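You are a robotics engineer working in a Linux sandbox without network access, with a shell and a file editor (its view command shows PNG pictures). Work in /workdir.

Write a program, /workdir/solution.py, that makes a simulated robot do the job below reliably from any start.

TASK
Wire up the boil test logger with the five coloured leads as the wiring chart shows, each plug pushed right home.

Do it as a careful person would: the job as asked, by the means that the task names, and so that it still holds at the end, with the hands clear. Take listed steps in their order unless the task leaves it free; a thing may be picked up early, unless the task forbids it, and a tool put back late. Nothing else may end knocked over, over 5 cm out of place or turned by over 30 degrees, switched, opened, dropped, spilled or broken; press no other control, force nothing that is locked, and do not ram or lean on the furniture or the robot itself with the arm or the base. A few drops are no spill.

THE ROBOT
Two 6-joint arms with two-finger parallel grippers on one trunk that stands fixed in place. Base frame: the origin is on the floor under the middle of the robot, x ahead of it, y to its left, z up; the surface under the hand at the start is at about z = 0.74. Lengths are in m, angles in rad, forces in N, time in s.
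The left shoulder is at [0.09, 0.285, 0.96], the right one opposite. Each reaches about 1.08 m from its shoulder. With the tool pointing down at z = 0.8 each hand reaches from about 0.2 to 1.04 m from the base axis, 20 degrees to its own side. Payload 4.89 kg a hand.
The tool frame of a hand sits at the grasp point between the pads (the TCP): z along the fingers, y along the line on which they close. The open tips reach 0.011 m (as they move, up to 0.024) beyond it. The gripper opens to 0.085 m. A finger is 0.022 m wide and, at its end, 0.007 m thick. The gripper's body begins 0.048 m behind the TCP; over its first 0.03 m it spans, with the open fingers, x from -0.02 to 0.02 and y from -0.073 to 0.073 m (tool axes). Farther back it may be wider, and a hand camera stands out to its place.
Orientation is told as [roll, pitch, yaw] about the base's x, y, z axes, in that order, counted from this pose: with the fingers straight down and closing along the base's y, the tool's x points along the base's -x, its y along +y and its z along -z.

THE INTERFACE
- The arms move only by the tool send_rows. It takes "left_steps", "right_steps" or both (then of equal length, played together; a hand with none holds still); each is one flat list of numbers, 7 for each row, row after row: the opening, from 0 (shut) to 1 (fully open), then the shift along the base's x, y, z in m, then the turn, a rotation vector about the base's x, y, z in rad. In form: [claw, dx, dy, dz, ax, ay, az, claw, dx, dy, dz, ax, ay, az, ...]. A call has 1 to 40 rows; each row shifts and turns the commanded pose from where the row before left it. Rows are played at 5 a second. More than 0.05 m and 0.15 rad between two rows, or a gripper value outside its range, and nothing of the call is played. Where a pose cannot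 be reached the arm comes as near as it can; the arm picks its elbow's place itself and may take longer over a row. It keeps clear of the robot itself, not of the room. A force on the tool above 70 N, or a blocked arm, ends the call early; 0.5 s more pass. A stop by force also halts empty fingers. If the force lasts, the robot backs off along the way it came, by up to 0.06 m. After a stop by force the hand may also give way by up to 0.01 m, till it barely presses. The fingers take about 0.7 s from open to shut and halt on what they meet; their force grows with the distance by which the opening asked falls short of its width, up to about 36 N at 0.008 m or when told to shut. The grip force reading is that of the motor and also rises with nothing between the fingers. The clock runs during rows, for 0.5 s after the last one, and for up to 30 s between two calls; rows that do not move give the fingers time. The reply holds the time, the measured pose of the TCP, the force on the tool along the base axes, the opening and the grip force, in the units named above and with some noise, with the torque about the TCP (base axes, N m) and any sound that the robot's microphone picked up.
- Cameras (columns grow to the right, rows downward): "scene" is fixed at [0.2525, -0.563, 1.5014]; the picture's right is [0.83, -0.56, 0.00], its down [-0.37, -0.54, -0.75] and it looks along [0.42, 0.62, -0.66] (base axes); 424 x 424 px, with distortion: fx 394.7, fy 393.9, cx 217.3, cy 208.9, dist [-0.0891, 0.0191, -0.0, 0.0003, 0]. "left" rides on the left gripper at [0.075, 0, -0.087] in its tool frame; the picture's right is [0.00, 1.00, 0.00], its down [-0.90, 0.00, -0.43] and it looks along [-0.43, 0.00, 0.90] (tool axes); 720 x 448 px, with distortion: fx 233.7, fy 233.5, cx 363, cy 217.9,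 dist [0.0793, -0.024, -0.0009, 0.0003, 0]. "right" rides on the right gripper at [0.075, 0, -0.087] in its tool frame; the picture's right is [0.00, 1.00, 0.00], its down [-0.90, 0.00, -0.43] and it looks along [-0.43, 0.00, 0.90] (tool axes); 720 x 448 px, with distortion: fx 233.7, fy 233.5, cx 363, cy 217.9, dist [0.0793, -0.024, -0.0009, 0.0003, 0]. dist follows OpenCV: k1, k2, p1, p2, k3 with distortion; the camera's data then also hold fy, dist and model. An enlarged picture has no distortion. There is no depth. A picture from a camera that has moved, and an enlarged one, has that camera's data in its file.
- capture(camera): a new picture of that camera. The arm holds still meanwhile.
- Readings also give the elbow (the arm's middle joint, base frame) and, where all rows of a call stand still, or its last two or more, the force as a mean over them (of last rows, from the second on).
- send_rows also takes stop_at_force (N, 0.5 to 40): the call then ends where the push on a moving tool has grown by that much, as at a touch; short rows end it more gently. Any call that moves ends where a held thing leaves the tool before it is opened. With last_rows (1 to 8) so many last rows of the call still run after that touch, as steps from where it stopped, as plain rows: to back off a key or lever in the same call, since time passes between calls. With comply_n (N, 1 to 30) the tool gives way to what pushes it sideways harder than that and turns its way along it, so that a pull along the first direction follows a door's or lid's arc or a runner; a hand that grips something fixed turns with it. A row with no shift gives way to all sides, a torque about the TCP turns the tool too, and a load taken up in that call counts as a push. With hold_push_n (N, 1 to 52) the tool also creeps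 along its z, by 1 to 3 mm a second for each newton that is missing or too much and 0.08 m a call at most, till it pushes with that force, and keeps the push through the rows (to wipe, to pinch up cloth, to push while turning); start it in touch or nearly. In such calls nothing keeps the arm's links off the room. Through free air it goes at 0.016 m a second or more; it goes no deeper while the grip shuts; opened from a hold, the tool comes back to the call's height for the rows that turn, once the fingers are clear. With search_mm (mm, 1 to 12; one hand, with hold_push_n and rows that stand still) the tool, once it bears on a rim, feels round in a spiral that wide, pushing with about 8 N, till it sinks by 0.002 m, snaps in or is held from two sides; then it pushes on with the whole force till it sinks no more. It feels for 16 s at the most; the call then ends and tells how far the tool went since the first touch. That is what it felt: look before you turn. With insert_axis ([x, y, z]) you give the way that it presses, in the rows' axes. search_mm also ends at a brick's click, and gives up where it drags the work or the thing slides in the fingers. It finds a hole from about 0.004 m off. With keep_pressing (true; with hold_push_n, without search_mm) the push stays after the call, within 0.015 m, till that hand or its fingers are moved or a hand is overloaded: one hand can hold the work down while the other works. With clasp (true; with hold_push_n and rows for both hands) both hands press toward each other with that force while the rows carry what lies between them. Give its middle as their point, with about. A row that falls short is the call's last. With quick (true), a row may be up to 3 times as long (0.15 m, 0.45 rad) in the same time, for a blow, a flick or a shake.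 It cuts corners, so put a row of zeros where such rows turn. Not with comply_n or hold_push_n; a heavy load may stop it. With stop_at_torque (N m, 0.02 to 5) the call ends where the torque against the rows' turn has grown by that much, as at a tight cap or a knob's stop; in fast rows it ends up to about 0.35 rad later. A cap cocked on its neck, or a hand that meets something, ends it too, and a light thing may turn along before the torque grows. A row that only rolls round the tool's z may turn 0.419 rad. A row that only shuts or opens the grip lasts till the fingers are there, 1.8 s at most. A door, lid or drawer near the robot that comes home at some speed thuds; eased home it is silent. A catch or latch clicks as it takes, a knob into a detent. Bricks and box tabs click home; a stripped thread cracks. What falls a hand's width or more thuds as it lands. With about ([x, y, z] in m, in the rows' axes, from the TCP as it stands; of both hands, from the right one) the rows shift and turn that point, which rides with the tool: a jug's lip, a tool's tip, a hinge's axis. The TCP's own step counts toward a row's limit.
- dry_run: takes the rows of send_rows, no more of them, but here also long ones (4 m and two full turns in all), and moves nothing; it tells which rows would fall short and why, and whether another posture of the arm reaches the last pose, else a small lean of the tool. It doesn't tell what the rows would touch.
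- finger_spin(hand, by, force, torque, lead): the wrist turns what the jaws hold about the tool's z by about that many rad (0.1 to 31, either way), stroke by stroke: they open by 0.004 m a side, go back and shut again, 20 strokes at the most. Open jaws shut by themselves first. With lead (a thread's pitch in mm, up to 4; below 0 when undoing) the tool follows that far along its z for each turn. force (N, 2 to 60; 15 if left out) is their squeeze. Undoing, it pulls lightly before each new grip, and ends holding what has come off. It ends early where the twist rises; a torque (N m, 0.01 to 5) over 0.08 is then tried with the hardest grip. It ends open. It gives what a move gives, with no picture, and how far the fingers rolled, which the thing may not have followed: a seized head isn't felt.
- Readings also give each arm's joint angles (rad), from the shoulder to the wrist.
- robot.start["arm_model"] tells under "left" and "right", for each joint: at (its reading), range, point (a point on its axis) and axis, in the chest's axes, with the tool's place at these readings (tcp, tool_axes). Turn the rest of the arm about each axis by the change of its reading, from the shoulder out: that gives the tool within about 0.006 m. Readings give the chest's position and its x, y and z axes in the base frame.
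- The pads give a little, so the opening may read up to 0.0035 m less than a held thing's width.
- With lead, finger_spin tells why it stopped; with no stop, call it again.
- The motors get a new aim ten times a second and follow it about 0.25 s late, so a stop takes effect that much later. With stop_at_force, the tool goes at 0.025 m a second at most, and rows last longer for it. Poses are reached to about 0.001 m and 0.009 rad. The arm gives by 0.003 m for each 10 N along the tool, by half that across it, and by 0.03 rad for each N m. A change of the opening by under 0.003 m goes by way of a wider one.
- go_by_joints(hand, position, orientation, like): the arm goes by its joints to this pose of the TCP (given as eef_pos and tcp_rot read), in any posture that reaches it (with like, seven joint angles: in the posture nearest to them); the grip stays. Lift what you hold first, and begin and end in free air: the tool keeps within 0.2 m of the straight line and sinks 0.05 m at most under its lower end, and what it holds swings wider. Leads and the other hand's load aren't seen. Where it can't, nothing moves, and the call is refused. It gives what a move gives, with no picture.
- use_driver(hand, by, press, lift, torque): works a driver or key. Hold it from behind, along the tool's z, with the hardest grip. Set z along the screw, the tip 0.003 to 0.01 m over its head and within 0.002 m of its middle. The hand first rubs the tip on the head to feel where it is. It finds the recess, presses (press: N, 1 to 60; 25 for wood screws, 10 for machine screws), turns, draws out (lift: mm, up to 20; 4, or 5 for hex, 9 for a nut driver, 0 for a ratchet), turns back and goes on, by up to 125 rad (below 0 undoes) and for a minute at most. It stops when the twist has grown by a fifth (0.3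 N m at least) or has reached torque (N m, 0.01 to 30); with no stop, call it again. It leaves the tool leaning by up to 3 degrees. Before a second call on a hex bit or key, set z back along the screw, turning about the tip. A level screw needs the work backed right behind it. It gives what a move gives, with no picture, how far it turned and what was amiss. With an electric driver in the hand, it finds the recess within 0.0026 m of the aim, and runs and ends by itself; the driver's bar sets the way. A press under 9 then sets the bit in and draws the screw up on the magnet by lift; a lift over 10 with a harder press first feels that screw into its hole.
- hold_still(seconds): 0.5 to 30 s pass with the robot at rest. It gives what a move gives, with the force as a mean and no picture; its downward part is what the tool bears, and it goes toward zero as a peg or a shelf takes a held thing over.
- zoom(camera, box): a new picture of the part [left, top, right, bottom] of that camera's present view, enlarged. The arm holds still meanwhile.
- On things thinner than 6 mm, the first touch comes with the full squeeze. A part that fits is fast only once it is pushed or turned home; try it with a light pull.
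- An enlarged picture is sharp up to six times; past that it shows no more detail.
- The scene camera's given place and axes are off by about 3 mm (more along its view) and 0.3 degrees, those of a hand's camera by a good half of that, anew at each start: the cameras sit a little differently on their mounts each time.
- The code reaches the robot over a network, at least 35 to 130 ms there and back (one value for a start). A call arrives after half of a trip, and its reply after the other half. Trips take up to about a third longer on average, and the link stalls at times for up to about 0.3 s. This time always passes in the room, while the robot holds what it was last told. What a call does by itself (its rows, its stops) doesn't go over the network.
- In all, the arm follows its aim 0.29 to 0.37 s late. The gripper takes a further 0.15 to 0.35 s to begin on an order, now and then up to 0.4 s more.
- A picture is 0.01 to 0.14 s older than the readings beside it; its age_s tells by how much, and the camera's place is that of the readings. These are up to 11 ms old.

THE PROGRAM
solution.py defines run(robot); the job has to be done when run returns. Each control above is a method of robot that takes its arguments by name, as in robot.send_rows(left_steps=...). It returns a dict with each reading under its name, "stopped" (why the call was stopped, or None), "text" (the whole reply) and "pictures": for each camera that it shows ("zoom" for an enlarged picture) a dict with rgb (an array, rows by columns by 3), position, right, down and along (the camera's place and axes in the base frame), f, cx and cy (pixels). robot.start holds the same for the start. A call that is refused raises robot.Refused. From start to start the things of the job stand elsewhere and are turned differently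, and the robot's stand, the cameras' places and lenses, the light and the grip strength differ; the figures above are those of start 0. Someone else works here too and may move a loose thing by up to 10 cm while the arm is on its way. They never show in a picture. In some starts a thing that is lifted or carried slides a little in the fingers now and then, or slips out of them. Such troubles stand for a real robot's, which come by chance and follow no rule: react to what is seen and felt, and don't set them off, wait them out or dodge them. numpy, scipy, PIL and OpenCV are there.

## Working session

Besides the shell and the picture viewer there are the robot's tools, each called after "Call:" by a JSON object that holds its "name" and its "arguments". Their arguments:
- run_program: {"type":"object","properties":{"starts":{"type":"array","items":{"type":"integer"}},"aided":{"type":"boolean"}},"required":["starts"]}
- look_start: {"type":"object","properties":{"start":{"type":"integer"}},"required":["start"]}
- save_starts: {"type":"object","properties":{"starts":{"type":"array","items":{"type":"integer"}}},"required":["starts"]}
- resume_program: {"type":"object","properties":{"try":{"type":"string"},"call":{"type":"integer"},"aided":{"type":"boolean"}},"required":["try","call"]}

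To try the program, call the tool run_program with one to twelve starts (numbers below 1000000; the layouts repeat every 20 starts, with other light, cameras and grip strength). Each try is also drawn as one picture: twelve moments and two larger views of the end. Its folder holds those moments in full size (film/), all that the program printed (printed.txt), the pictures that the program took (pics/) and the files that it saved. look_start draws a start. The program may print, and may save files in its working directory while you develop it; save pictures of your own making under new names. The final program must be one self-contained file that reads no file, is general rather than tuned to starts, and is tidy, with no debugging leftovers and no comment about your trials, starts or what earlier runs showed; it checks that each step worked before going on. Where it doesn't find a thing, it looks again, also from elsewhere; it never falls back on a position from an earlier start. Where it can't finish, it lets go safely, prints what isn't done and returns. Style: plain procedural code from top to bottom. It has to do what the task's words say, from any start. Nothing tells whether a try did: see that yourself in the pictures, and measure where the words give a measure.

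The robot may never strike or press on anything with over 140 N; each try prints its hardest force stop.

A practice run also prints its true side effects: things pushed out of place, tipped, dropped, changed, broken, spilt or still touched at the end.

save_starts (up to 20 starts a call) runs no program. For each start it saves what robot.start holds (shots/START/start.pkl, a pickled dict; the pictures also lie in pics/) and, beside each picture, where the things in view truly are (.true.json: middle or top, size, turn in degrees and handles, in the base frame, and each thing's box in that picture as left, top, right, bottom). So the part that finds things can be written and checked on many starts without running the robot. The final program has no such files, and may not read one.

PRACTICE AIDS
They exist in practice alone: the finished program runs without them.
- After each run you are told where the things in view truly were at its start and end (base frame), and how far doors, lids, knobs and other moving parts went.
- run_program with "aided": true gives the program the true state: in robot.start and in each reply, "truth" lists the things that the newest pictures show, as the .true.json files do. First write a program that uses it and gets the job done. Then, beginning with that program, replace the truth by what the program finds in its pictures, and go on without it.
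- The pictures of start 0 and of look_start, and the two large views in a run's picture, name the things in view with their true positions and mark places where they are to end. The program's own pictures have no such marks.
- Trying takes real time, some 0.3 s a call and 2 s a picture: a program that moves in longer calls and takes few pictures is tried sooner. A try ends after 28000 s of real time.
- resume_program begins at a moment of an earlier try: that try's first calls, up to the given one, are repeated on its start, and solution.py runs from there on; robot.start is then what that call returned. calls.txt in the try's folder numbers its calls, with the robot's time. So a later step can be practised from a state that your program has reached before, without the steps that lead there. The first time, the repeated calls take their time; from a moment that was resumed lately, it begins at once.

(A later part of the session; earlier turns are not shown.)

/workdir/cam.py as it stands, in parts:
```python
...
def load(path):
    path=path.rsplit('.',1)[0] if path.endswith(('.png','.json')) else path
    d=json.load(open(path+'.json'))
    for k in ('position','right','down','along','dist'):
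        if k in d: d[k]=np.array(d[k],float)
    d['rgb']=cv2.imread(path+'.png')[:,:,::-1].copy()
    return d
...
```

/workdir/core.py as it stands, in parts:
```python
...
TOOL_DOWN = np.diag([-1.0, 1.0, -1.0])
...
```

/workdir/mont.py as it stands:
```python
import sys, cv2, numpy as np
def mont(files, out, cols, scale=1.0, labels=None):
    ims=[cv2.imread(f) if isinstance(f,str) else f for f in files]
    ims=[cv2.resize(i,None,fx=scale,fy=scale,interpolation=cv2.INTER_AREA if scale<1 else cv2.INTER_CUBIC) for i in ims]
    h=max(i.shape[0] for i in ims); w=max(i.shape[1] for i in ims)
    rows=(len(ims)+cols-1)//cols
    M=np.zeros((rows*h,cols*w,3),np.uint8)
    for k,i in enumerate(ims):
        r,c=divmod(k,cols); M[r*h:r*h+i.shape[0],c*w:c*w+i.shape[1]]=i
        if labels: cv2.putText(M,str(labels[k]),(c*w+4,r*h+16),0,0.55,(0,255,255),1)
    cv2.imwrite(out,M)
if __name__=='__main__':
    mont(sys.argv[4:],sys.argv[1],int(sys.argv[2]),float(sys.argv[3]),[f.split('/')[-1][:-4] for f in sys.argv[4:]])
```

Call:
{"name": "run_program", "arguments": {"starts": [100,103,104,107]}}

```text
start 100: the program ran to its end; ended at 554 s after 325 calls; force stops 0; side effects: none; picture: runs/010_start100/film.png
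truly, at the start (base frame, m): green lead middle [0.463, 0.368, 0.743]; green plug middle [0.586, 0.357, 0.746], turned -109.0 degrees; green plug middle [0.566, 0.301, 0.746], turned -109.0 degrees; blue lead middle [0.532, 0.269, 0.743]; blue plug middle [0.657, 0.249, 0.746], turned -120.0 degrees; blue plug middle [0.627, 0.197, 0.746], turned -120.0 degrees; yellow lead middle [0.567, 0.018, 0.744]; yellow plug middle [0.66, 0.1, 0.746], turned -64.0 degrees; yellow plug middle [0.686, 0.046, 0.746], turned -63.0 degrees; grey lead middle [0.489, -0.065, 0.743]; grey plug middle [0.604, -0.03, 0.745], turned -88.0 degrees; grey plug middle [0.608, -0.085, 0.745], turned -86.0 degrees; red lead middle [0.537, -0.165, 0.743]; red plug middle [0.654, -0.137, 0.746], turned -91.0 degrees; red plug middle [0.653, -0.197, 0.746], turned -91.0 degrees
truly, at the end (base frame, m): green lead middle [0.615, 0.217, 0.759]; green plug middle [0.728, 0.295, 0.78], turned -90.0 degrees; green plug middle [0.728, 0.135, 0.78], turned -90.0 degrees; blue lead middle [0.623, 0.291, 0.76]; blue plug middle [0.728, 0.405, 0.78], turned -90.0 degrees; blue plug middle [0.728, 0.19, 0.78], turned -90.0 degrees; yellow lead middle [0.636, 0.201, 0.765]; yellow plug middle [0.728, 0.35, 0.78], turned -90.0 degrees; yellow plug middle [0.728, 0.08, 0.78], turned -90.0 degrees; grey lead middle [0.647, -0.01, 0.762]; grey plug middle [0.726, 0.025, 0.781], turned -91.0 degrees; grey plug middle [0.726, -0.145, 0.78], turned -90.0 degrees; red lead middle [0.626, -0.148, 0.76]; red plug middle [0.727, -0.03, 0.78], turned -90.0 degrees; red plug middle [0.727, -0.265, 0.78], turned -90.0 degrees
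open: [] {'SCALE': 1}

start 103: the program ran to its end; ended at 698 s after 393 calls; force stops 0; side effects: none; picture: runs/010_start103/film.png
truly, at the start (base frame, m): green lead middle [0.525, 0.361, 0.743]; green plug middle [0.649, 0.369, 0.746], turned -100.0 degrees; green plug middle [0.638, 0.31, 0.746], turned -100.0 degrees; blue lead middle [0.501, 0.179, 0.743]; blue plug middle [0.602, 0.25, 0.746], turned -69.0 degrees; blue plug middle [0.624, 0.193, 0.746], turned -69.0 degrees; yellow lead middle [0.562, 0.057, 0.743]; yellow plug middle [0.674, 0.109, 0.746], turned -79.0 degrees; yellow plug middle [0.685, 0.05, 0.746], turned -79.0 degrees; grey lead middle [0.577, -0.09, 0.742]; grey plug middle [0.677, -0.103, 0.745], turned -88.0 degrees; grey plug middle [0.679, -0.163, 0.745], turned -88.0 degrees; red lead middle [0.467, -0.175, 0.743]; red plug middle [0.574, -0.118, 0.746], turned -76.0 degrees; red plug middle [0.588, -0.176, 0.746], turned -76.0 degrees
truly, at the end (base frame, m): green lead middle [0.616, 0.225, 0.759]; green plug middle [0.728, 0.295, 0.78], turned -90.0 degrees; green plug middle [0.728, 0.135, 0.78], turned -90.0 degrees; blue lead middle [0.623, 0.297, 0.759]; blue plug middle [0.728, 0.405, 0.78], turned -90.0 degrees; blue plug middle [0.728, 0.19, 0.78], turned -90.0 degrees; yellow lead middle [0.636, 0.201, 0.763]; yellow plug middle [0.727, 0.349, 0.78], turned -86.0 degrees; yellow plug middle [0.728, 0.08, 0.78], turned -90.0 degrees; grey lead middle [0.624, -0.052, 0.76]; grey plug middle [0.727, 0.025, 0.78], turned -90.0 degrees; grey plug middle [0.727, -0.145, 0.78], turned -90.0 degrees; red lead middle [0.64, -0.118, 0.764]; red plug middle [0.727, -0.03, 0.78], turned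 -90.0 degrees; red plug middle [0.727, -0.265, 0.78], turned -90.0 degrees
open: [] {'WATER': 4, 'T2': 2}

start 104: the program ran to its end; ended at 766 s after 428 calls; force stops 0; side effects: none; picture: runs/010_start104/film.png
truly, at the start (base frame, m): green lead middle [0.621, 0.367, 0.743]; green plug middle [0.736, 0.414, 0.746], turned -82.0 degrees; green plug middle [0.744, 0.354, 0.746], turned -82.0 degrees; blue lead middle [0.601, 0.167, 0.744]; blue plug middle [0.685, 0.256, 0.746], turned -59.0 degrees; blue plug middle [0.719, 0.206, 0.746], turned -59.0 degrees; yellow lead middle [0.59, 0.129, 0.743]; yellow plug middle [0.713, 0.137, 0.747], turned -96.0 degrees; yellow plug middle [0.702, 0.079, 0.746], turned -99.0 degrees; grey lead middle [0.59, -0.134, 0.742]; grey plug middle [0.685, -0.059, 0.745], turned -66.0 degrees; grey plug middle [0.709, -0.114, 0.745], turned -66.0 degrees; red lead middle [0.606, -0.269, 0.743]; red plug middle [0.717, -0.221, 0.746], turned -81.0 degrees; red plug middle [0.727, -0.28, 0.746], turned -81.0 degrees
truly, at the end (base frame, m): green lead middle [0.691, 0.147, 0.77]; green plug middle [0.778, 0.245, 0.78], turned -90.0 degrees; green plug middle [0.778, 0.085, 0.78], turned -91.0 degrees; blue lead middle [0.709, 0.204, 0.764]; blue plug middle [0.778, 0.355, 0.78], turned -90.0 degrees; blue plug middle [0.777, 0.14, 0.78], turned -90.0 degrees; yellow lead middle [0.627, 0.042, 0.752]; yellow plug middle [0.689, 0.114, 0.749], turned -94.0 degrees; yellow plug middle [0.778, 0.03, 0.78], turned -90.0 degrees; grey lead middle [0.667, -0.109, 0.76]; grey plug middle [0.776, -0.025, 0.78], turned -90.0 degrees; grey plug middle [0.776, -0.195, 0.78], turned -90.0 degrees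; red lead middle [0.676, -0.198, 0.761]; red plug middle [0.777, -0.08, 0.78], turned -90.0 degrees; red plug middle [0.777, -0.315, 0.78], turned -90.0 degrees
open: ['FLAME'] {'WATER': 1, 'FLAME': 5, 'T1': 1, 'T2': 3}

start 107: the program ran to its end; ended at 751 s after 428 calls; force stops 0; side effects: none; picture: runs/010_start107/film.png
truly, at the start (base frame, m): green lead middle [0.709, 0.399, 0.743]; green plug middle [0.831, 0.378, 0.746], turned -114.0 degrees; green plug middle [0.807, 0.323, 0.746], turned -114.0 degrees; blue lead middle [0.682, 0.225, 0.743]; blue plug middle [0.805, 0.234, 0.746], turned -100.0 degrees; blue plug middle [0.795, 0.175, 0.746], turned -100.0 degrees; yellow lead middle [0.714, 0.109, 0.743]; yellow plug middle [0.837, 0.125, 0.746], turned -96.0 degrees; yellow plug middle [0.83, 0.065, 0.746], turned -96.0 degrees; grey lead middle [0.67, 0.014, 0.742]; grey plug middle [0.792, 0.016, 0.745], turned -103.0 degrees; grey plug middle [0.778, -0.042, 0.745], turned -103.0 degrees; red lead middle [0.705, -0.172, 0.743]; red plug middle [0.812, -0.117, 0.746], turned -77.0 degrees; red plug middle [0.826, -0.175, 0.746], turned -77.0 degrees
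truly, at the end (base frame, m): green lead middle [0.767, 0.219, 0.758]; green plug middle [0.878, 0.295, 0.78], turned -90.0 degrees; green plug middle [0.877, 0.135, 0.78], turned -90.0 degrees; blue lead middle [0.772, 0.296, 0.759]; blue plug middle [0.878, 0.405, 0.78], turned -90.0 degrees; blue plug middle [0.878, 0.19, 0.78], turned -90.0 degrees; yellow lead middle [0.783, 0.218, 0.763]; yellow plug middle [0.877, 0.352, 0.78], turned -96.0 degrees; yellow plug middle [0.878, 0.08, 0.78], turned -90.0 degrees; grey lead middle [0.67, 0.013, 0.742]; grey plug middle [0.792, 0.016, 0.745], turned -103.0 degrees; grey plug middle [0.778, -0.042, 0.745], turned -103.0 degrees; red lead middle [0.737, -0.219, 0.751]; red plug middle [0.813, -0.117, 0.746], turned -76.0 degrees; red plug middle [0.877, -0.265, 0.78], turned -90.0 degrees
open: ['SCALE', 'DC', 'DATA'] {'FLAME': 4, 'SCALE': 5, 'DC': 5, 'DATA': 5}
```

```bash
cd /workdir
ls runs/010_start100 | head; sed -n 1,62p runs/010_start100/log.txt | cut -c1-220; tail -10 runs/010_start100/log.txt
```

```text
calls.txt
film
film.png
log.txt
pics
pics.pkl
printed.txt
solution.py
    0 p-1 panel at [0.739 0.08  0.001], likeness 0.83
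   38 p-1 fit [0.7396 0.0811 0.7805] -0.0 [ 0.7 -0.4  1.6 -2.3  2.   0.6] [ 1.1  1.1 -2.8 -0.3 -2.2 -2.1] [3, 4, 3, 4, 4, 3, 4, 3, 3, 3] 0.22
   45 p1 survey left [('blu', -114, 119, -30, 1.01), ('blu', -84, 169, -30, 0.98), ('yel', -80, 17, 22, 0.9), ('yel', -55, -35, 30, 0.86), ('gre', -155, 280, -15, 0.95), ('gre', -175, 220, -23, 0.94)]
   55 p3 survey right [('gre', -134, -110, 0, 0.97), ('gre', -131, -163, 7, 0.96), ('red', -85, -216, 0, 0.97), ('red', -85, -276, 0, 0.97)]
   55 p3 costs [('T1', 0.57), ('WATER', 2.29), ('T3', 1.31), ('FLAME', 3.52), ('T2', 2.21), ('AIR', 2.56), ('DATA', 1.48), ('SCALE', 0.86), ('OUT', 0.07), ('DC', 1.87)]
   59 p4 MOVE OUT [-86.3, -276.2, -33.5] -1 0.89
   59 p4 grasp options [(0.15, 0.002, 0.0012), (0.15, 0.005, 0.0012)] crowded 0
   62 p5 hover [-0.3, -0.6, 0.1] 0.0 1.0 | both [-0.5, -0.6, 1.2] [0.002 0.109 0.001] 0.96
   67 p5 down [-0.8, 2.0, -0.7] [ 0.6  0.1 -0.4] None
   69 p5 width 0.0132 [ 0.6 -0.1 -0.1]
   69 p6 gripped [1.0, 3.5, -0.0] 0.99 free [-0.4, 0.0, 0.4] 0.022 1.0
   77 p6 carry True None 0.0127 [ 0.  -0.1 -0.1]
   78 p7 in hand [0.6, -0.1, -0.2] slide 0.3 tilt 0.001 0.91
   78 p7 holes 1 [0.0, 0.5, 0.6]
   83 p7 trimmed 0.1
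   86 p7 enter True 3.9 [-3.6 -2.  -0.2]
   88 p7 push 20 11.2 of 0.01 [-0.6 -0.9 -0.4] stopped in row 10 (right hand): the force on the tool changed by as much as was asked; the commanded pose now lies on the row's line, as far along as the tool got None
   88 p8 gap OUT [-0.6, 0.2, 0.0] 0.8
   91 p9 gap OUT [-0.2, -0.1, 0.0] 1.0
   98 p11 survey right [('gre', -134, -110, 0, 0.98), ('gre', -130, -163, 7, 0.96), ('red', -84, -216, 7, 0.99)]
   98 p11 costs [('T1', 0.57), ('WATER', 2.29), ('T3', 1.31), ('FLAME', 3.52), ('T2', 2.21), ('AIR', 2.56), ('DATA', 1.37), ('SCALE', 0.86), ('DC', 1.75)]
  106 p12 MOVE T1 [-115.1, 118.2, -33.5] -30 0.64
  106 p12 grasp options [(0.15, 0.002, 0.0012), (0.15, 0.005, 0.0012)] crowded 0
  110 p13 hover [0.1, 0.2, 0.2] 0.001 1.0 | both [-0.2, 0.2, 0.7] [0.012 0.006 0.004] 0.82
  116 p13 down [-0.3, 0.5, 2.3] [ 0.6 -0.4 -0.7] None
  118 p13 width 0.025 [-0.3  0.2  0.3]
  118 p14 gripped [0.1, 1.4, 0.0] 0.96 free [0.0, 0.0, -0.1] -0.009 0.96
  125 p14 carry True None 0.025 [-1.   0.4 -0.3]
  126 p15 in hand [0.6, 0.3, -0.2] slide 0.4 tilt 0.029 0.9
  126 p15 holes 2 [0.0, 0.4, 0.4]
  131 p15 trimmed 0.6
  134 p15 enter True 6.1 [-2.2 -0.5  1.5]
  137 p15 push 20 14.1 of 0.014 [-1.4 -2.2 -0.3] stopped in row 12 (left hand): the force on the tool changed by as much as was asked; the commanded pose now lies on the row's line, as far along as the tool got None
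  137 p16 gap T1 [-0.1, -0.2, 0.0] 0.8
  139 p17 gap T1 [-0.1, -0.2, 0.0] 1.0
  148 p19 survey left [('blu', -84, 169, -30, 0.98), ('yel', -80, 17, 22, 0.91), ('yel', -55, -35, 30, 0.86), ('gre', -155, 280, -15, 0.95), ('gre', -175, 220, -23, 0.94)]
  148 p19 costs [('WATER', 2.19), ('T3', 1.21), ('FLAME', 2.12), ('T2', 0.82), ('AIR', 2.46), ('DATA', 1.47), ('SCALE', 0.96), ('DC', 1.85)]
  151 p20 MOVE T2 [-176.1, 221.6, -33.5] -19 0.66
  151 p20 grasp options [(0.15, 0.002, 0.0012), (0.15, 0.005, 0.0012)] crowded 0
  155 p21 hover [0.5, 0.4, 0.1] 0.006 1.0 | both [-0.1, 0.4, 1.0] [0.004 0.023 0.003] 0.87
  161 p21 down [-0.3, -1.1, 1.7] [ 0.4 -0.4  0.3] None
  163 p21 width 0.0247 [-0.3 -1.3  0.7]
  163 p22 gripped [-0.3, 0.1, -0.0] 0.99 free [0.6, 0.0, -0.6] -0.018 0.99
  176 p22 carry True None 0.0247 [ 0.1 -1.  -0.6]
  178 p23 in hand [0.2, 0.1, 0.1] slide 0.3 tilt 0.039 1.0
  178 p23 holes 2 [0.0, 0.4, 0.3]
  180 p23 trimmed 0.3
  182 p23 enter True 4.6 [-3.  -0.5 -1.2]
  186 p23 push 20 14.0 of 0.014 [-1.5  0.9 -0.2] stopped in row 13 (left hand): the force on the tool changed by as much as was asked; the commanded pose now lies on the row's line, as far along as the tool got None
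  186 p24 gap T2 [-0.1, 0.1, 0.0] 1.0
  188 p25 gap T2 [-0.2, 0.0, 0.0] 0.94
  196 p27 survey left [('blu', -84, 169, -30, 0.97), ('yel', -81, 20, 30, 0.91), ('yel', -55, -34, 30, 0.85), ('gre', -148, 279, 60, 0.92)]
  196 p27 costs [('WATER', 1.03), ('T3', 1.13), ('FLAME', 1.84), ('AIR', 0.42), ('DATA', 1.47), ('SCALE', 0.93), ('DC', 1.85)]
  200 p28 MOVE AIR [-147.9, 278.5, -33.4] 62 0.95
  200 p28 grasp options [(0.15, 0.002, 0.0012), (0.15, 0.005, 0.0012)] crowded 0
  205 p29 hover [-0.4, 0.7, 0.1] -0.01 1.0 | both [-0.3, 0.4, -0.1] [-0.014  0.005 -0.029] 0.84
  211 p29 down [-0.5, -0.0, -2.2] [ 0.7 -0.7  1.8] None
  213 p29 width 0.0245 [-0.1  0.   1.4]
  213 p30 gripped [0.0, 1.5, 0.0] 0.93 free [-0.8, -0.0, 0.7] 0.022 0.92
  222 p30 carry True None 0.025 [-0.6  0.3 -0.6]
  222 p31 in hand [0.6, 0.2, -1.7] slide 1.0 tilt 0.005 1.0
  224 p32 in hand [0.5, -0.1, 0.3] slide 0.6 tilt 0.004 1.0
  530 p87 gap T3 [-0.2, -0.4, -0.0] 1.0
  532 p88 gap T2 [-0.5, -0.4, 0.0] 1.0
  534 p89 gap T1 [-0.5, -0.8, -0.0] 1.0
  536 p90 gap AIR [-0.6, -0.4, 0.0] 1.0
  538 p91 gap FLAME [-0.4, -0.2, -0.0] 1.0
  540 p92 gap WATER [-0.6, -0.5, -0.0] 1.0
  545 p93 gap OUT [-1.1, -0.8, -0.0] 1.0
  547 p94 gap DATA [-0.7, -0.4, 0.0] 1.0
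  549 p95 gap DC [-1.0, -0.6, -0.0] 1.0
  551 p96 gap SCALE [-0.8, -0.9, 0.0] 0.95
```

```bash
cd /workdir && grep -v -E "costs|down|trimmed|enter|hover" runs/010_start107/log.txt | cut -c1-200 | awk 'NR<400' | grep -E "MOVE|blocked|not there|pinched|stopped|gap FLAME|options" | tail -50
```

```text
  273 p43 grasp options [(0.15, 0.002, 0.0012), (0.15, 0.005, 0.0012)] crowded 0
  287 p46 MOVE DATA [-111.7, -122.1, -34.9] -13 0.99
  287 p46 grasp options [(0.15, 0.002, 0.0012), (0.15, 0.005, 0.0012)] crowded 0
  301 p49 MOVE SCALE [-97.8, -63.7, -35.0] -13 0.96
  301 p49 grasp options [(0.15, 0.002, 0.0012), (0.15, 0.005, 0.0012)] crowded 0
  320 p52 MOVE T2 [-86.0, 244.2, -33.5] -24 0.56
  320 p52 grasp options [(0.15, 0.002, 0.0012), (0.15, 0.005, 0.0012)] crowded 0
  354 p55 push 20 14.0 of 0.014 [-1.   0.   0.4] stopped in row 12 (left hand): the force on the tool changed by as much as was asked; the commanded pose now lies on the row's line, as far along as th
  370 p60 MOVE AIR [-58.8, 296.3, -33.4] 30 0.85
  370 p60 grasp options [(0.15, 0.002, 0.0012), (0.15, 0.005, 0.0012)] crowded 0
  401 p63 push 20 14.6 of 0.014 [-1.   0.3 -1.2] stopped in row 12 (left hand): the force on the tool changed by as much as was asked; the commanded pose now lies on the row's line, as far along as th
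  414 p68 MOVE WATER [-87.0, 155.6, -33.5] -10 0.61
  414 p68 grasp options [(0.15, 0.002, 0.0012), (0.15, 0.005, 0.0012)] crowded 0
  448 p71 push 20 14.1 of 0.014 [-5.2 -0.4  2. ] stopped in row 13 (left hand): the force on the tool changed by as much as was asked; the commanded pose now lies on the row's line, as far along as th
  461 p76 MOVE FLAME [-55.5, 44.9, -33.5] -7 0.84
  461 p76 grasp options [(0.15, 0.002, 0.0042), (0.15, 0.005, 0.0042)] crowded 168
  476 p78 carry False stopped in row 6 (left hand): the force on the tool changed by as much as was asked; the commanded pose now lies on the row's line, as far along as the tool got 0.0248 [-3.5 -0.2
  477 p78 carry False stopped in row 3 (left hand): the force on the tool changed by as much as was asked; the commanded pose now lies on the row's line, as far along as the tool got 0.0249 [ 2.4 -1.6
  491 p81 MOVE FLAME [-54.9, 46.5, -33.5] -4 0.55
  491 p81 blocked; covered 110
  502 p81 pinched 0.0016 [-3.5, -54.9, 0.0] 0.0
  504 p81 shift stopped stopped in row 3 (left hand): the force on the tool changed by as much as was asked; the commanded pose now lies on the row's line, as far along as the tool got
  516 p84 MOVE FLAME [-53.8, 49.9, -33.5] -4 0.5
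  516 p84 blocked; covered 151
  526 p84 pinched 0.0028 [-50.0, 1.0, 0.0] 0.04
  544 p87 MOVE FLAME [-72.8, 66.2, -33.5] -3 0.53
  544 p87 blocked; covered 144
  554 p87 pinched 0.0029 [-49.9, -3.4, -0.0] -0.13
  576 p90 MOVE DC [-77.2, -195.2, -33.5] 15 0.57
  576 p90 grasp options [(0.15, 0.002, 0.0012), (0.15, 0.005, 0.0012)] crowded 0
  590 p93 MOVE DATA [-111.9, -122.2, -34.9] -14 0.97
  590 p93 grasp options [(0.15, 0.002, 0.0012), (0.15, 0.005, 0.0012)] crowded 0
  603 p96 MOVE SCALE [-98.0, -63.8, -35.0] -13 0.88
  603 p96 grasp options [(0.15, 0.002, 0.0012), (0.15, 0.005, 0.0012)] crowded 0
  617 p99 MOVE DC [-76.7, -196.7, -33.5] 14 0.59
  617 p99 grasp options [(0.15, 0.002, 0.0012), (0.15, 0.005, 0.0012)] crowded 0
  636 p102 MOVE FLAME [-82.5, 85.4, -33.5] 8 0.68
  636 p102 grasp options [(0.15, 0.002, 0.0042), (0.15, 0.005, 0.0042)] crowded 126
  671 p105 push 20 11.6 of 0.014 [-2.9 -2.5 -1.9] stopped in row 11 (left hand): the force on the tool changed by as much as was asked; the commanded pose now lies on the row's line, as far along as t
  671 p106 gap FLAME [2.9, -2.9, 0.0] 0.86
  674 p106 push 28 13.4 of 0.014 [-2.  -1.9  0. ] stopped in row 8 (left hand): the force on the tool changed by as much as was asked; the commanded pose now lies on the row's line, as far along as th
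  674 p107 gap FLAME [1.0, -2.6, 0.0] 0.97
  676 p108 gap FLAME [1.3, -2.0, 0.0] 0.89
  685 p109 MOVE DATA [-111.7, -122.1, -35.0] -13 0.99
  685 p109 grasp options [(0.15, 0.002, 0.0012), (0.15, 0.005, 0.0012)] crowded 0
  699 p112 MOVE DC [-77.1, -196.1, -33.5] 12 0.77
  699 p112 grasp options [(0.15, 0.002, 0.0012), (0.15, 0.005, 0.0012)] crowded 0
  713 p115 MOVE DATA [-111.8, -122.3, -35.0] -13 0.98
  713 p115 grasp options [(0.15, 0.002, 0.0012), (0.15, 0.005, 0.0012)] crowded 0
  739 p122 gap FLAME [1.1, -2.1, -0.0] 1.0
```

```bash
cd /workdir && cat > lg.py <<'EOF'
import sys,re
# usage: lg.py run t0 t1 [skip-regex]
run=sys.argv[1]; t0=float(sys.argv[2]); t1=float(sys.argv[3]); skip=sys.argv[4] if len(sys.argv)>4 else 'costs'
for l in open(f'runs/{run}/log.txt'):
    l=re.sub(r'stopped in row (\d+) \(\w+ hand\): the force on the tool changed by as much as was asked; the commanded pose now lies on the row.s line, as far along as the tool got',r'FSTOP\1',l.rstrip())
    if t0<=float(l.split()[0])<=t1 and not re.search(skip,l): print(l.strip()[:230])
EOF
cat > pv.py <<'EOF'
import sys,glob,cv2
from mont import mont
# usage: pv.py cols scale run:p,p,p run:p,...
ims=[];labs=[]
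for a in sys.argv[3:]:
    run,ps=a.split(':'); z=sorted(glob.glob(f'runs/{run}/pics/*zoom.png'),key=lambda f:int(f.split('/')[-1].split('_')[0]))
    for p in ps.split(','): ims.append(cv2.imread(z[int(p)])); labs.append(run[-3:]+' p'+p)
mont(ims,'v/a.png',int(sys.argv[1]),float(sys.argv[2]),labs)
EOF
python3 lg.py 010_start107 265 305; python3 lg.py 010_start107 630 680; python3 pv.py 4 0.62 010_start107:43,44,46,47,76,77,78,81,84,87,102,103,104,105,106,108
```

```text
270 p42 survey right [('gre', -98, -64, -15, 0.96), ('gre', -111, -123, -15, 0.95), ('red', -76, -196, 15, 0.97)]
273 p43 MOVE DC [-76.8, -196.6, -33.5] 14 0.6
273 p43 grasp options [(0.15, 0.002, 0.0012), (0.15, 0.005, 0.0012)] crowded 0
284 p45 survey right [('gre', -98, -64, -15, 0.96), ('gre', -111, -123, -15, 0.95), ('red', -75, -196, 15, 0.97)]
287 p46 MOVE DATA [-111.7, -122.1, -34.9] -13 0.99
287 p46 grasp options [(0.15, 0.002, 0.0012), (0.15, 0.005, 0.0012)] crowded 0
298 p48 survey right [('gre', -98, -64, -15, 0.97), ('gre', -111, -123, -15, 0.95), ('red', -76, -196, 15, 0.97)]
301 p49 MOVE SCALE [-97.8, -63.7, -35.0] -13 0.96
301 p49 grasp options [(0.15, 0.002, 0.0012), (0.15, 0.005, 0.0012)] crowded 0
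636 p102 MOVE FLAME [-82.5, 85.4, -33.5] 8 0.68
636 p102 grasp options [(0.15, 0.002, 0.0042), (0.15, 0.005, 0.0042)] crowded 126
639 p103 hover [-0.0, 0.6, 0.1] 0.011 0.93 | both [-0.4, 0.6, 1.1] [-0.011  0.056  0.004] 0.92
645 p103 down [0.3, 0.2, 0.6] [ 0.5 -0.8  0.8] None
648 p103 width 0.0255 [0.7 0.2 2.1]
648 p104 gripped [2.8, 1.0, 0.0] 0.98 free [-0.0, 0.0, -0.0] -0.02 0.98
660 p104 carry True None 0.0255 [-0.5 -0.2 -0.3]
661 p105 in hand [0.2, -0.3, 0.0] slide 0.4 tilt 0.015 0.99
661 p105 holes 2 [0.0, 0.3, 0.5]
666 p105 trimmed 1.0
668 p105 enter True 5.7 [-4.1 -0.6 -3.8]
671 p105 push 20 11.6 of 0.014 [-2.9 -2.5 -1.9] FSTOP11 None
671 p106 gap FLAME [2.9, -2.9, 0.0] 0.86
674 p106 push 28 13.4 of 0.014 [-2.  -1.9  0. ] FSTOP8 None
674 p107 gap FLAME [1.0, -2.6, 0.0] 0.97
676 p108 gap FLAME [1.3, -2.0, 0.0] 0.89
678 p108 survey left []
```

View /workdir/v/a.png

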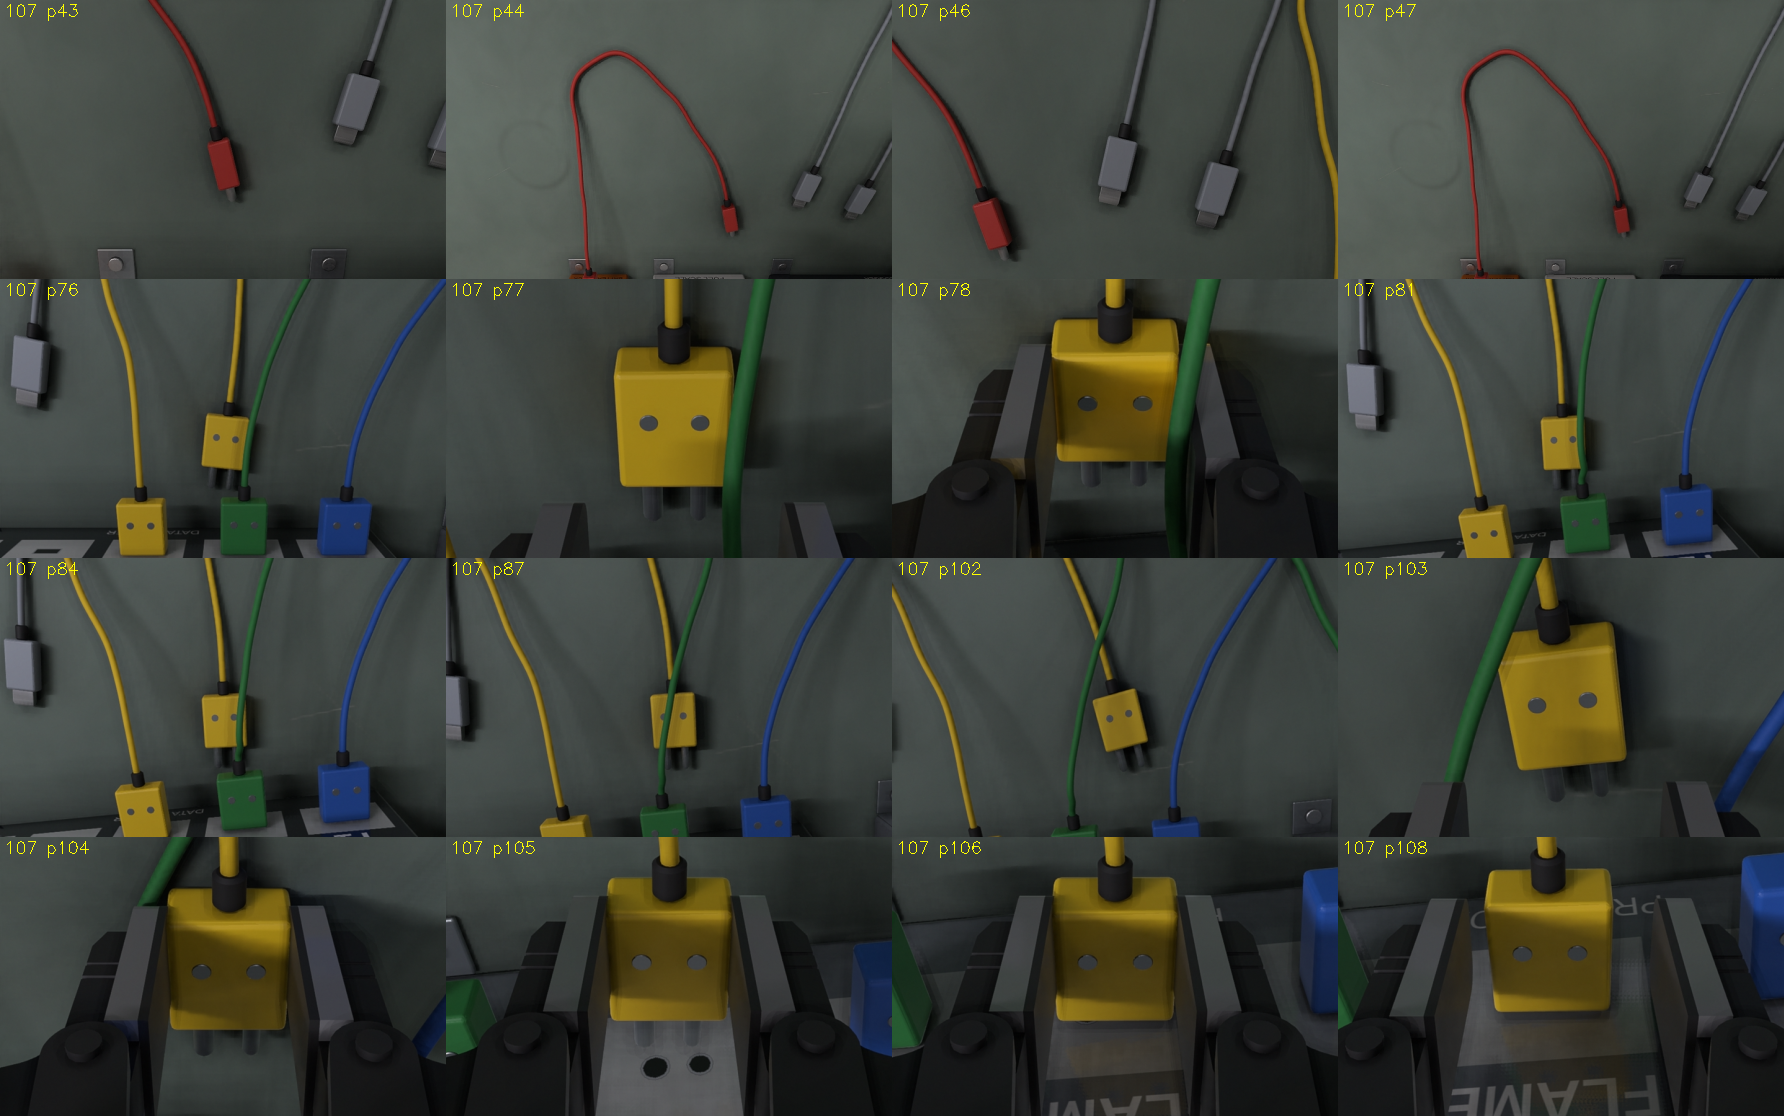

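```bash
cd /workdir && python3 - <<'EOF'
import pickle,numpy as np
from core import *
P=pickle.load(open('runs/010_start107/pics.pkl','rb'))
for i in list(range(2,12))+list(range(41,48))+list(range(76,90,2))+[104,105]:
    p=P[i]; print(i,p['hand'],np.round(p['tool'][0],4),Rotation.from_matrix(p['tool'][1]@TOOL_DOWN).as_euler('xyz').round(3), np.round((p['position']-p['origin'])+[0,0,.04],3))
EOF
python3 lg.py 010_start107 50 100; python3 lg.py 010_start104 0 1000 'costs|down|trimmed|enter|hover|in hand|holes|push|gap|width|gripped|carry True' | tail -42
```

```text
2 right [ 0.758  -0.1806  0.9622] [ 0.007 -0.075 -0.005] [-0.213 -0.26   0.302]
3 right [0.76   0.0083 0.9585] [ 0.007 -0.075 -0.005] [-0.211 -0.071  0.299]
4 right [ 0.8528 -0.1756  0.8964] [ 0.001  0.101 -0.004] [-0.103 -0.255  0.25 ]
5 right [ 0.8185 -0.1748  0.8129] [-0.001 -0.246  0.241] [-0.163 -0.277  0.138]
6 right [ 0.8164 -0.1751  0.7688] [-0.002 -0.246  0.232] [-0.165 -0.276  0.094]
7 right [ 0.8466 -0.266   0.8027] [ 0.003 -0.249  0.002] [-0.137 -0.346  0.128]
8 right [ 0.8675 -0.2652  0.8026] [-0.002 -0.236  0.002] [-0.116 -0.344  0.129]
9 right [ 0.8682 -0.2654  0.8026] [ 0.003 -0.244  0.002] [-0.115 -0.345  0.128]
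10 right [ 0.7597 -0.179   0.9606] [ 0.003 -0.078  0.   ] [-0.212 -0.258  0.301]
11 right [0.7619 0.0118 0.958 ] [ 0.003 -0.078  0.   ] [-0.21  -0.068  0.298]
41 right [ 0.7409 -0.1834  0.9683] [ 0.007 -0.114  0.003] [-0.234 -0.264  0.306]
42 right [0.7455 0.0068 0.9655] [ 0.007 -0.114  0.002] [-0.228 -0.073  0.303]
43 right [ 0.8371 -0.1215  0.9036] [0.009 0.066 0.004] [-0.122 -0.202  0.255]
44 right [ 0.7433 -0.1851  0.9721] [ 0.005 -0.113  0.002] [-0.231 -0.265  0.309]
45 right [0.7431 0.0042 0.9671] [ 0.005 -0.115  0.002] [-0.231 -0.075  0.304]
46 right [ 0.8297 -0.0465  0.9058] [0.007 0.065 0.004] [-0.13  -0.126  0.257]
47 right [ 0.7467 -0.1835  0.9689] [ 0.007 -0.119  0.007] [-0.228 -0.264  0.306]
76 left [0.8576 0.1228 0.8974] [-0.002  0.1    0.   ] [-0.098  0.043  0.255]
78 left [0.8278 0.1252 0.77  ] [-0.    -0.15  -0.117] [-0.149  0.056  0.108]
80 left [0.7619 0.1501 0.9593] [-0.011 -0.079 -0.119] [-0.209  0.081  0.304]
82 left [0.7599 0.3377 0.9588] [-0.007 -0.079 -0.115] [-0.211  0.268  0.303]
84 left [0.8549 0.1316 0.8982] [-0.03   0.098 -0.115] [-0.1    0.062  0.255]
86 left [0.7629 0.1521 0.9612] [-0.009 -0.08  -0.115] [-0.208  0.083  0.305]
88 left [0.7612 0.3403 0.9634] [-0.01  -0.08  -0.117] [-0.21   0.271  0.308]
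104 left [0.801  0.1664 0.7707] [ 0.    -0.152  0.035] [-0.176  0.084  0.109]
105 left [0.8424 0.3537 0.8046] [ 0.002 -0.152 -0.12 ] [-0.135  0.284  0.143]
58 p3 survey right [('gre', -98, -65, -15, 0.96), ('gre', -111, -123, -15, 0.96), ('red', -63, -254, 15, 0.99), ('red', -76, -195, 15, 0.98)]
62 p4 MOVE OUT [-63.4, -254.2, -33.5] 14 0.85
62 p4 grasp options [(0.15, 0.002, 0.0012), (0.15, 0.005, 0.0012)] crowded 0
65 p5 hover [-0.7, -0.3, 0.1] -0.007 1.0 | both [-0.1, -0.3, -0.3] [0.077 0.04  0.007] 0.97
71 p5 down [-0.6, 0.7, 1.1] [ 0.4  0.4 -0.3] None
73 p5 width 0.013 [ 0.1 -0.1 -0.2]
73 p6 gripped [-0.1, 2.0, 0.0] 0.99 free [-1.4, 0.0, 1.4] 0.054 1.0
82 p6 carry True None 0.0131 [-0.3  0.1 -0.4]
83 p7 in hand [0.5, -0.1, 0.0] slide 0.4 tilt 0.0 0.99
83 p7 holes 1 [0.0, 0.3, 0.9]
88 p7 trimmed 0.6
90 p7 enter True 4.5 [-4.2  0.1  0.7]
93 p7 push 20 10.8 of 0.01 [-0.5  0.8 -0.9] FSTOP10 None
93 p8 gap OUT [-0.6, 0.3, -0.0] 0.73
95 p9 gap OUT [-0.1, -0.1, -0.0] 1.0
0 p-1 panel at [ 0.788  0.03  -0.015], likeness 0.82
38 p-1 fit [0.7899 0.0312 0.7802] -0.0005 [-0.2 -1.3 -3.1  2.6  2.6 -0.5] [ 0.6  3.1 -3.1  0.5  1.4 -3.2] [3, 4, 3, 4, 4, 3, 4, 3, 3, 2] 0.22
45 p1 survey left [('blu', -106, 224, 30, 1.0), ('blu', -73, 174, 30, 0.98), ('yel', -79, 107, -8, 0.96), ('yel', -89, 50, -8, 0.94), ('gre', -55, 384, 7, 0.88), ('gre', -48, 324, 7, 0.86)]
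55 p3 survey right [('gre', -80, -144, 22, 0.96), ('gre', -103, -89, 22, 0.96), ('red', -71, -251, 7, 0.98), ('red', -61, -310, 7, 0.98)]
59 p4 MOVE OUT [-62.2, -309.2, -33.5] 7 0.84
59 p4 grasp options [(0.15, 0.002, 0.0012), (0.15, 0.005, 0.0012)] crowded 0
96 p11 survey right [('gre', -103, -89, 22, 0.97), ('gre', -79, -144, 22, 0.96), ('red', -71, -251, 7, 0.98)]
98 p12 MOVE SCALE [-104.1, -88.9, -34.9] 24 1.0
98 p12 grasp options [(0.15, 0.002, 0.0012), (0.15, 0.005, 0.0012)] crowded 0
138 p19 survey right [('gre', -79, -143, 22, 0.97), ('red', -71, -250, 7, 0.97)]
146 p20 MOVE T3 [-90.5, 50.0, -33.4] -8 0.74
146 p20 grasp options [(0.15, 0.002, 0.0012), (0.15, 0.005, 0.0012)] crowded 0
186 p27 survey left [('blu', -105, 224, 30, 0.97), ('blu', -73, 174, 30, 0.97), ('yel', -78, 110, -8, 0.93), ('gre', -55, 384, 7, 0.89), ('gre', -48, 324, 7, 0.87)]
194 p28 MOVE DATA [-79.9, -142.9, -34.9] 22 1.0
194 p28 grasp options [(0.15, 0.002, 0.0012), (0.15, 0.005, 0.0012)] crowded 0
230 p31 search 10.1 [-2.2 -1.3 -0.8] stopped in row 5 (right hand): it sank and bears again, or is held from two sides; the commanded pose is now the measured one time_s: 229.7Traceback (most recent call last):
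  File "/workdir/lg.py", line 6, in <module>
    if t0<=float(l.split()[0])<=t1 and not re.search(skip,l): print(l.strip()[:230])
           ~~~~~^^^^^^^^^^^^^^
ValueError: could not convert string to float: 'left_eef_pos:'
```

```bash
cd /workdir && sed -i 's/    if t0<=/    if re.match(r"\\s*\\d+ p",l) and t0<=/' lg.py; python3 lg.py 010_start104 220 1000 'costs|down|trimmed|enter|hover|in hand|holes|push|gap|gripped|carry True|survey|options' | cut -c1-120; echo; python3 lg.py 010_start103 0 1000 'costs|down|trimmed|enter|hover|in hand|holes|push|gap|gripped|carry True|survey|options|width' | cut -c1-120 | tail -26
```

```text
230 p31 search 10.1 [-2.2 -1.3 -0.8] stopped in row 5 (right hand): it sank and bears again, or is held from two sides; 
244 p36 MOVE DC [-72.2, -249.3, -33.5] 9 0.76
255 p37 width 0.0132 [0.2 0.2 0.6]
284 p42 MOVE T1 [-73.0, 174.0, -33.5] 31 0.62
300 p45 MOVE WATER [-106.5, 224.1, -33.5] 31 0.66
316 p48 MOVE T1 [-72.9, 174.4, -33.4] 31 0.82
328 p49 width 0.0248 [-0.1 -0.2  0.7]
361 p56 MOVE FLAME [-32.8, 114.9, -33.4] 24 0.69
361 p56 blocked; covered 153
371 p59 MOVE FLAME [-32.5, 114.8, -33.4] 24 0.71
371 p59 blocked; covered 167
381 p62 MOVE WATER [-106.4, 224.4, -33.5] 31 0.61
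393 p63 width 0.0254 [ 0.  -0.1  0. ]
427 p70 MOVE T2 [-48.5, 323.8, -33.4] 8 0.7
427 p70 blocked; covered 185
437 p73 MOVE T2 [-48.7, 324.0, -33.4] 8 0.74
437 p73 blocked; covered 182
447 p73 pinched 0.0026 [-49.9, -3.8, -0.0] -0.15
465 p76 MOVE FLAME [-29.5, 119.1, -33.5] 4 0.47
465 p76 blocked; covered 212
475 p79 MOVE T2 [-99.1, 315.1, -33.4] 1 0.88
486 p80 width 0.025 [1.4 0.6 1.5]
571 p93 MOVE FLAME [-23.4, 91.6, -33.5] 3 0.4
571 p93 blocked; covered 236
582 p93 pinched 0.0016 [-50.0, -1.2, -0.0] -0.05
601 p96 MOVE AIR [-78.8, 359.8, -33.4] 6 0.91
612 p97 width 0.025 [ 0.7  1.1 -0.4]
646 p104 MOVE FLAME [-59.1, 71.6, -33.4] -6 0.57
657 p105 width 0.0252 [0.9 0.8 0.7]
667 p106 carry False FSTOP22 0.0252 [ 0.7 -3.8 -0.7]
693 p109 MOVE T2 [-85.1, 309.2, -33.4] 67 0.91
706 p110 width 0.0251 [ 0.  -0.8 -0.1]

112 p12 MOVE T1 [-118.2, 112.9, -33.4] 22 0.94
157 p20 MOVE T3 [-56.6, -31.1, -33.4] 11 0.81
206 p28 MOVE DC [-165.8, -197.3, -33.5] 15 0.75
251 p36 MOVE SCALE [-62.3, -183.4, -35.0] 3 0.96
299 p44 MOVE DATA [-59.9, -243.8, -35.0] 3 0.98
340 p50 MOVE FLAME [-67.4, 28.5, -33.4] 8 0.66
392 p58 MOVE T2 [-104.5, 230.7, -33.4] -11 0.82
392 p58 blocked; covered 192
402 p61 MOVE T2 [-104.4, 230.8, -33.4] -11 0.82
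402 p61 blocked; covered 193
414 p61 pinched 0.0024 [33.0, -30.6, -0.0] 0.0
434 p64 MOVE WATER [-139.1, 168.6, -33.5] 21 0.64
434 p64 blocked; covered 163
443 p67 MOVE T2 [-104.5, 230.8, -33.4] -11 0.88
492 p75 MOVE AIR [-90.7, 288.4, -33.4] 34 0.98
534 p83 MOVE WATER [-139.3, 168.7, -33.4] 21 0.82
534 p83 blocked; covered 165
546 p83 pinched 0.003 [21.9, -39.3, -0.0] 0.0
551 p83 shift stopped FSTOP5
564 p86 MOVE WATER [-139.5, 169.5, -33.5] 22 0.66
564 p86 blocked; covered 0
577 p86 pinched 0.0002 [-42.1, -27.0, -0.0] -1.14
596 p89 MOVE WATER [-140.3, 169.8, -33.4] 23 0.66
596 p89 blocked; covered 0
609 p89 pinched 0.0011 [-41.9, -27.3, -0.0] -1.16
628 p92 MOVE WATER [-172.6, 135.0, -33.5] 32 0.58
```

```bash
cd /workdir && python3 pv.py 4 0.62 010_start104:42,56,70,76,93,104,106,109 010_start103:58,64,83,86,89,92,94,96; python3 lg.py 010_start104 706 800 | cut -c1-150
```

```text
706 p110 width 0.0251 [ 0.  -0.8 -0.1]
706 p111 gripped [0.2, 1.9, -0.1] 0.98 free [0.4, 0.0, -0.3] 0.015 0.97
721 p111 carry True None 0.0251 [0.1 0.3 0. ]
722 p112 in hand [0.7, 0.3, -0.6] slide 0.3 tilt 0.008 1.0
722 p112 holes 2 [0.0, 0.2, 0.2]
727 p112 trimmed 0.5
729 p112 enter True 6.0 [-2.4  0.   2. ]
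732 p112 push 20 14.5 of 0.014 [-1.1  0.4 -1. ] FSTOP12 None
732 p113 gap T2 [-0.1, -0.0, 0.1] 0.99
734 p114 gap T2 [-0.1, -0.1, 0.0] 0.95
741 p116 survey left [('yel', -101, 85, 0, 0.89)]
744 p117 gap T3 [0.0, -0.6, 0.0] 1.0
746 p118 gap T2 [-0.2, -0.4, 0.0] 1.0
747 p119 gap T1 [1.2, 0.0, -0.0] 1.0
749 p120 gap AIR [-0.1, 0.0, 0.0] 1.0
751 p121 gap WATER [0.1, -0.0, -0.0] 1.0
756 p122 gap OUT [-1.3, -0.9, -0.0] 1.0
758 p123 gap DATA [-1.2, -0.9, 0.0] 1.0
760 p124 gap DC [-1.3, -0.7, -0.0] 1.0
762 p125 gap SCALE [-1.1, -0.8, 0.0] 1.0
```

View /workdir/v/a.png

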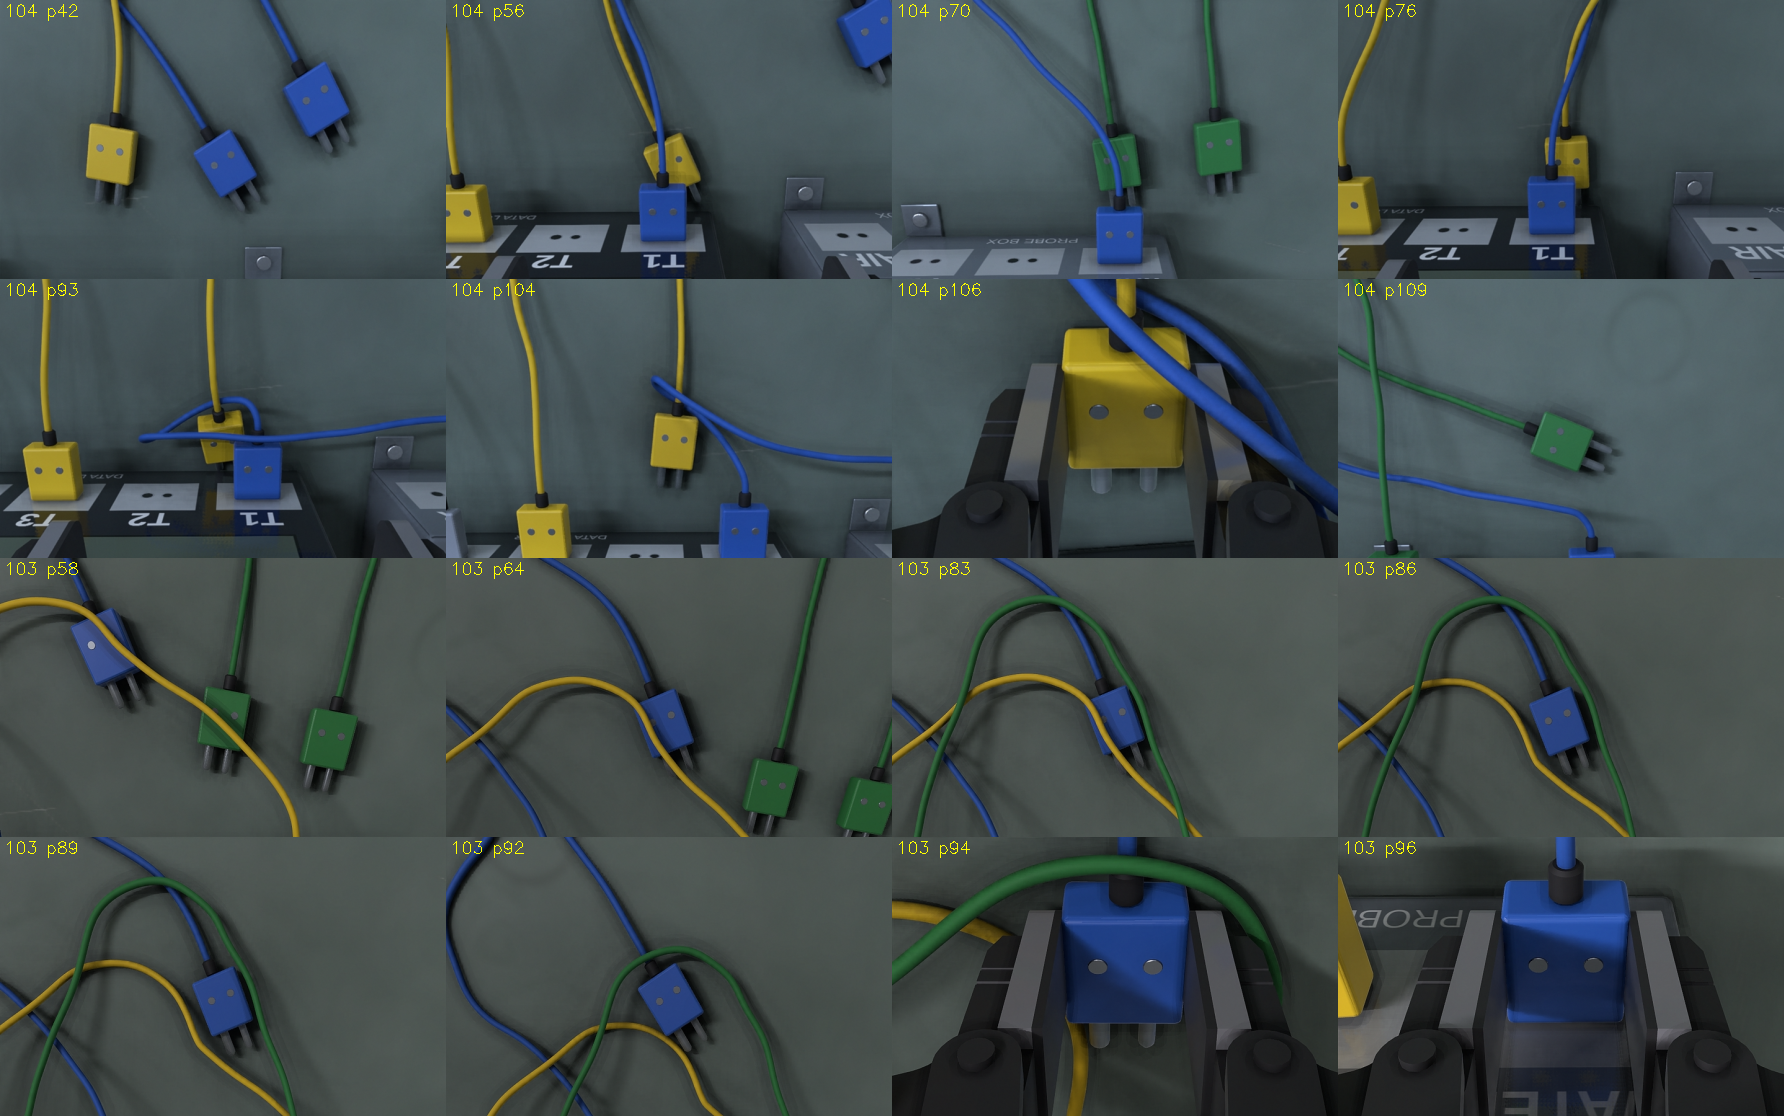

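```bash
cd /workdir && python3 lg.py 010_start104 486 571 | cut -c1-170; python3 pv.py 4 0.62 010_start104:0,1,54,55,68,69,77,78,81,82,86,88,91,92,115,116
```

```text
486 p80 width 0.025 [1.4 0.6 1.5]
486 p81 gripped [-0.1, 2.3, -0.0] 1.0 free [0.7, -0.0, -0.8] -0.006 1.0
502 p81 carry True None 0.025 [-0.8  0.  -0.3]
503 p82 in hand [0.2, 0.2, 0.0] slide 0.3 tilt 0.019 1.0
503 p82 holes 2 [0.0, 0.2, 0.1]
508 p82 trimmed 0.7
510 p82 enter True 4.3 [-3.2  2.5  1.6]
513 p82 push 20 11.5 of 0.014 [-3.1  0.2  2.2] FSTOP12 None
513 p83 gap T2 [2.4, -0.4, 0.1] 1.0
515 p83 push 28 12.1 of 0.014 [-3.6  1.1  0.7] FSTOP8 None
515 p84 gap T2 [2.7, -0.8, 0.1] 0.98
533 p84 carry True None 0.0249 [ 0.  -0.1  0.8]
568 p92 survey left [('yel', -18, 92, 7, 0.62), ('gre', -78, 359, 0, 0.96), ('gre', -105, 316, 7, 0.96)]
571 p93 MOVE FLAME [-23.4, 91.6, -33.5] 3 0.4
571 p93 blocked; covered 236
```

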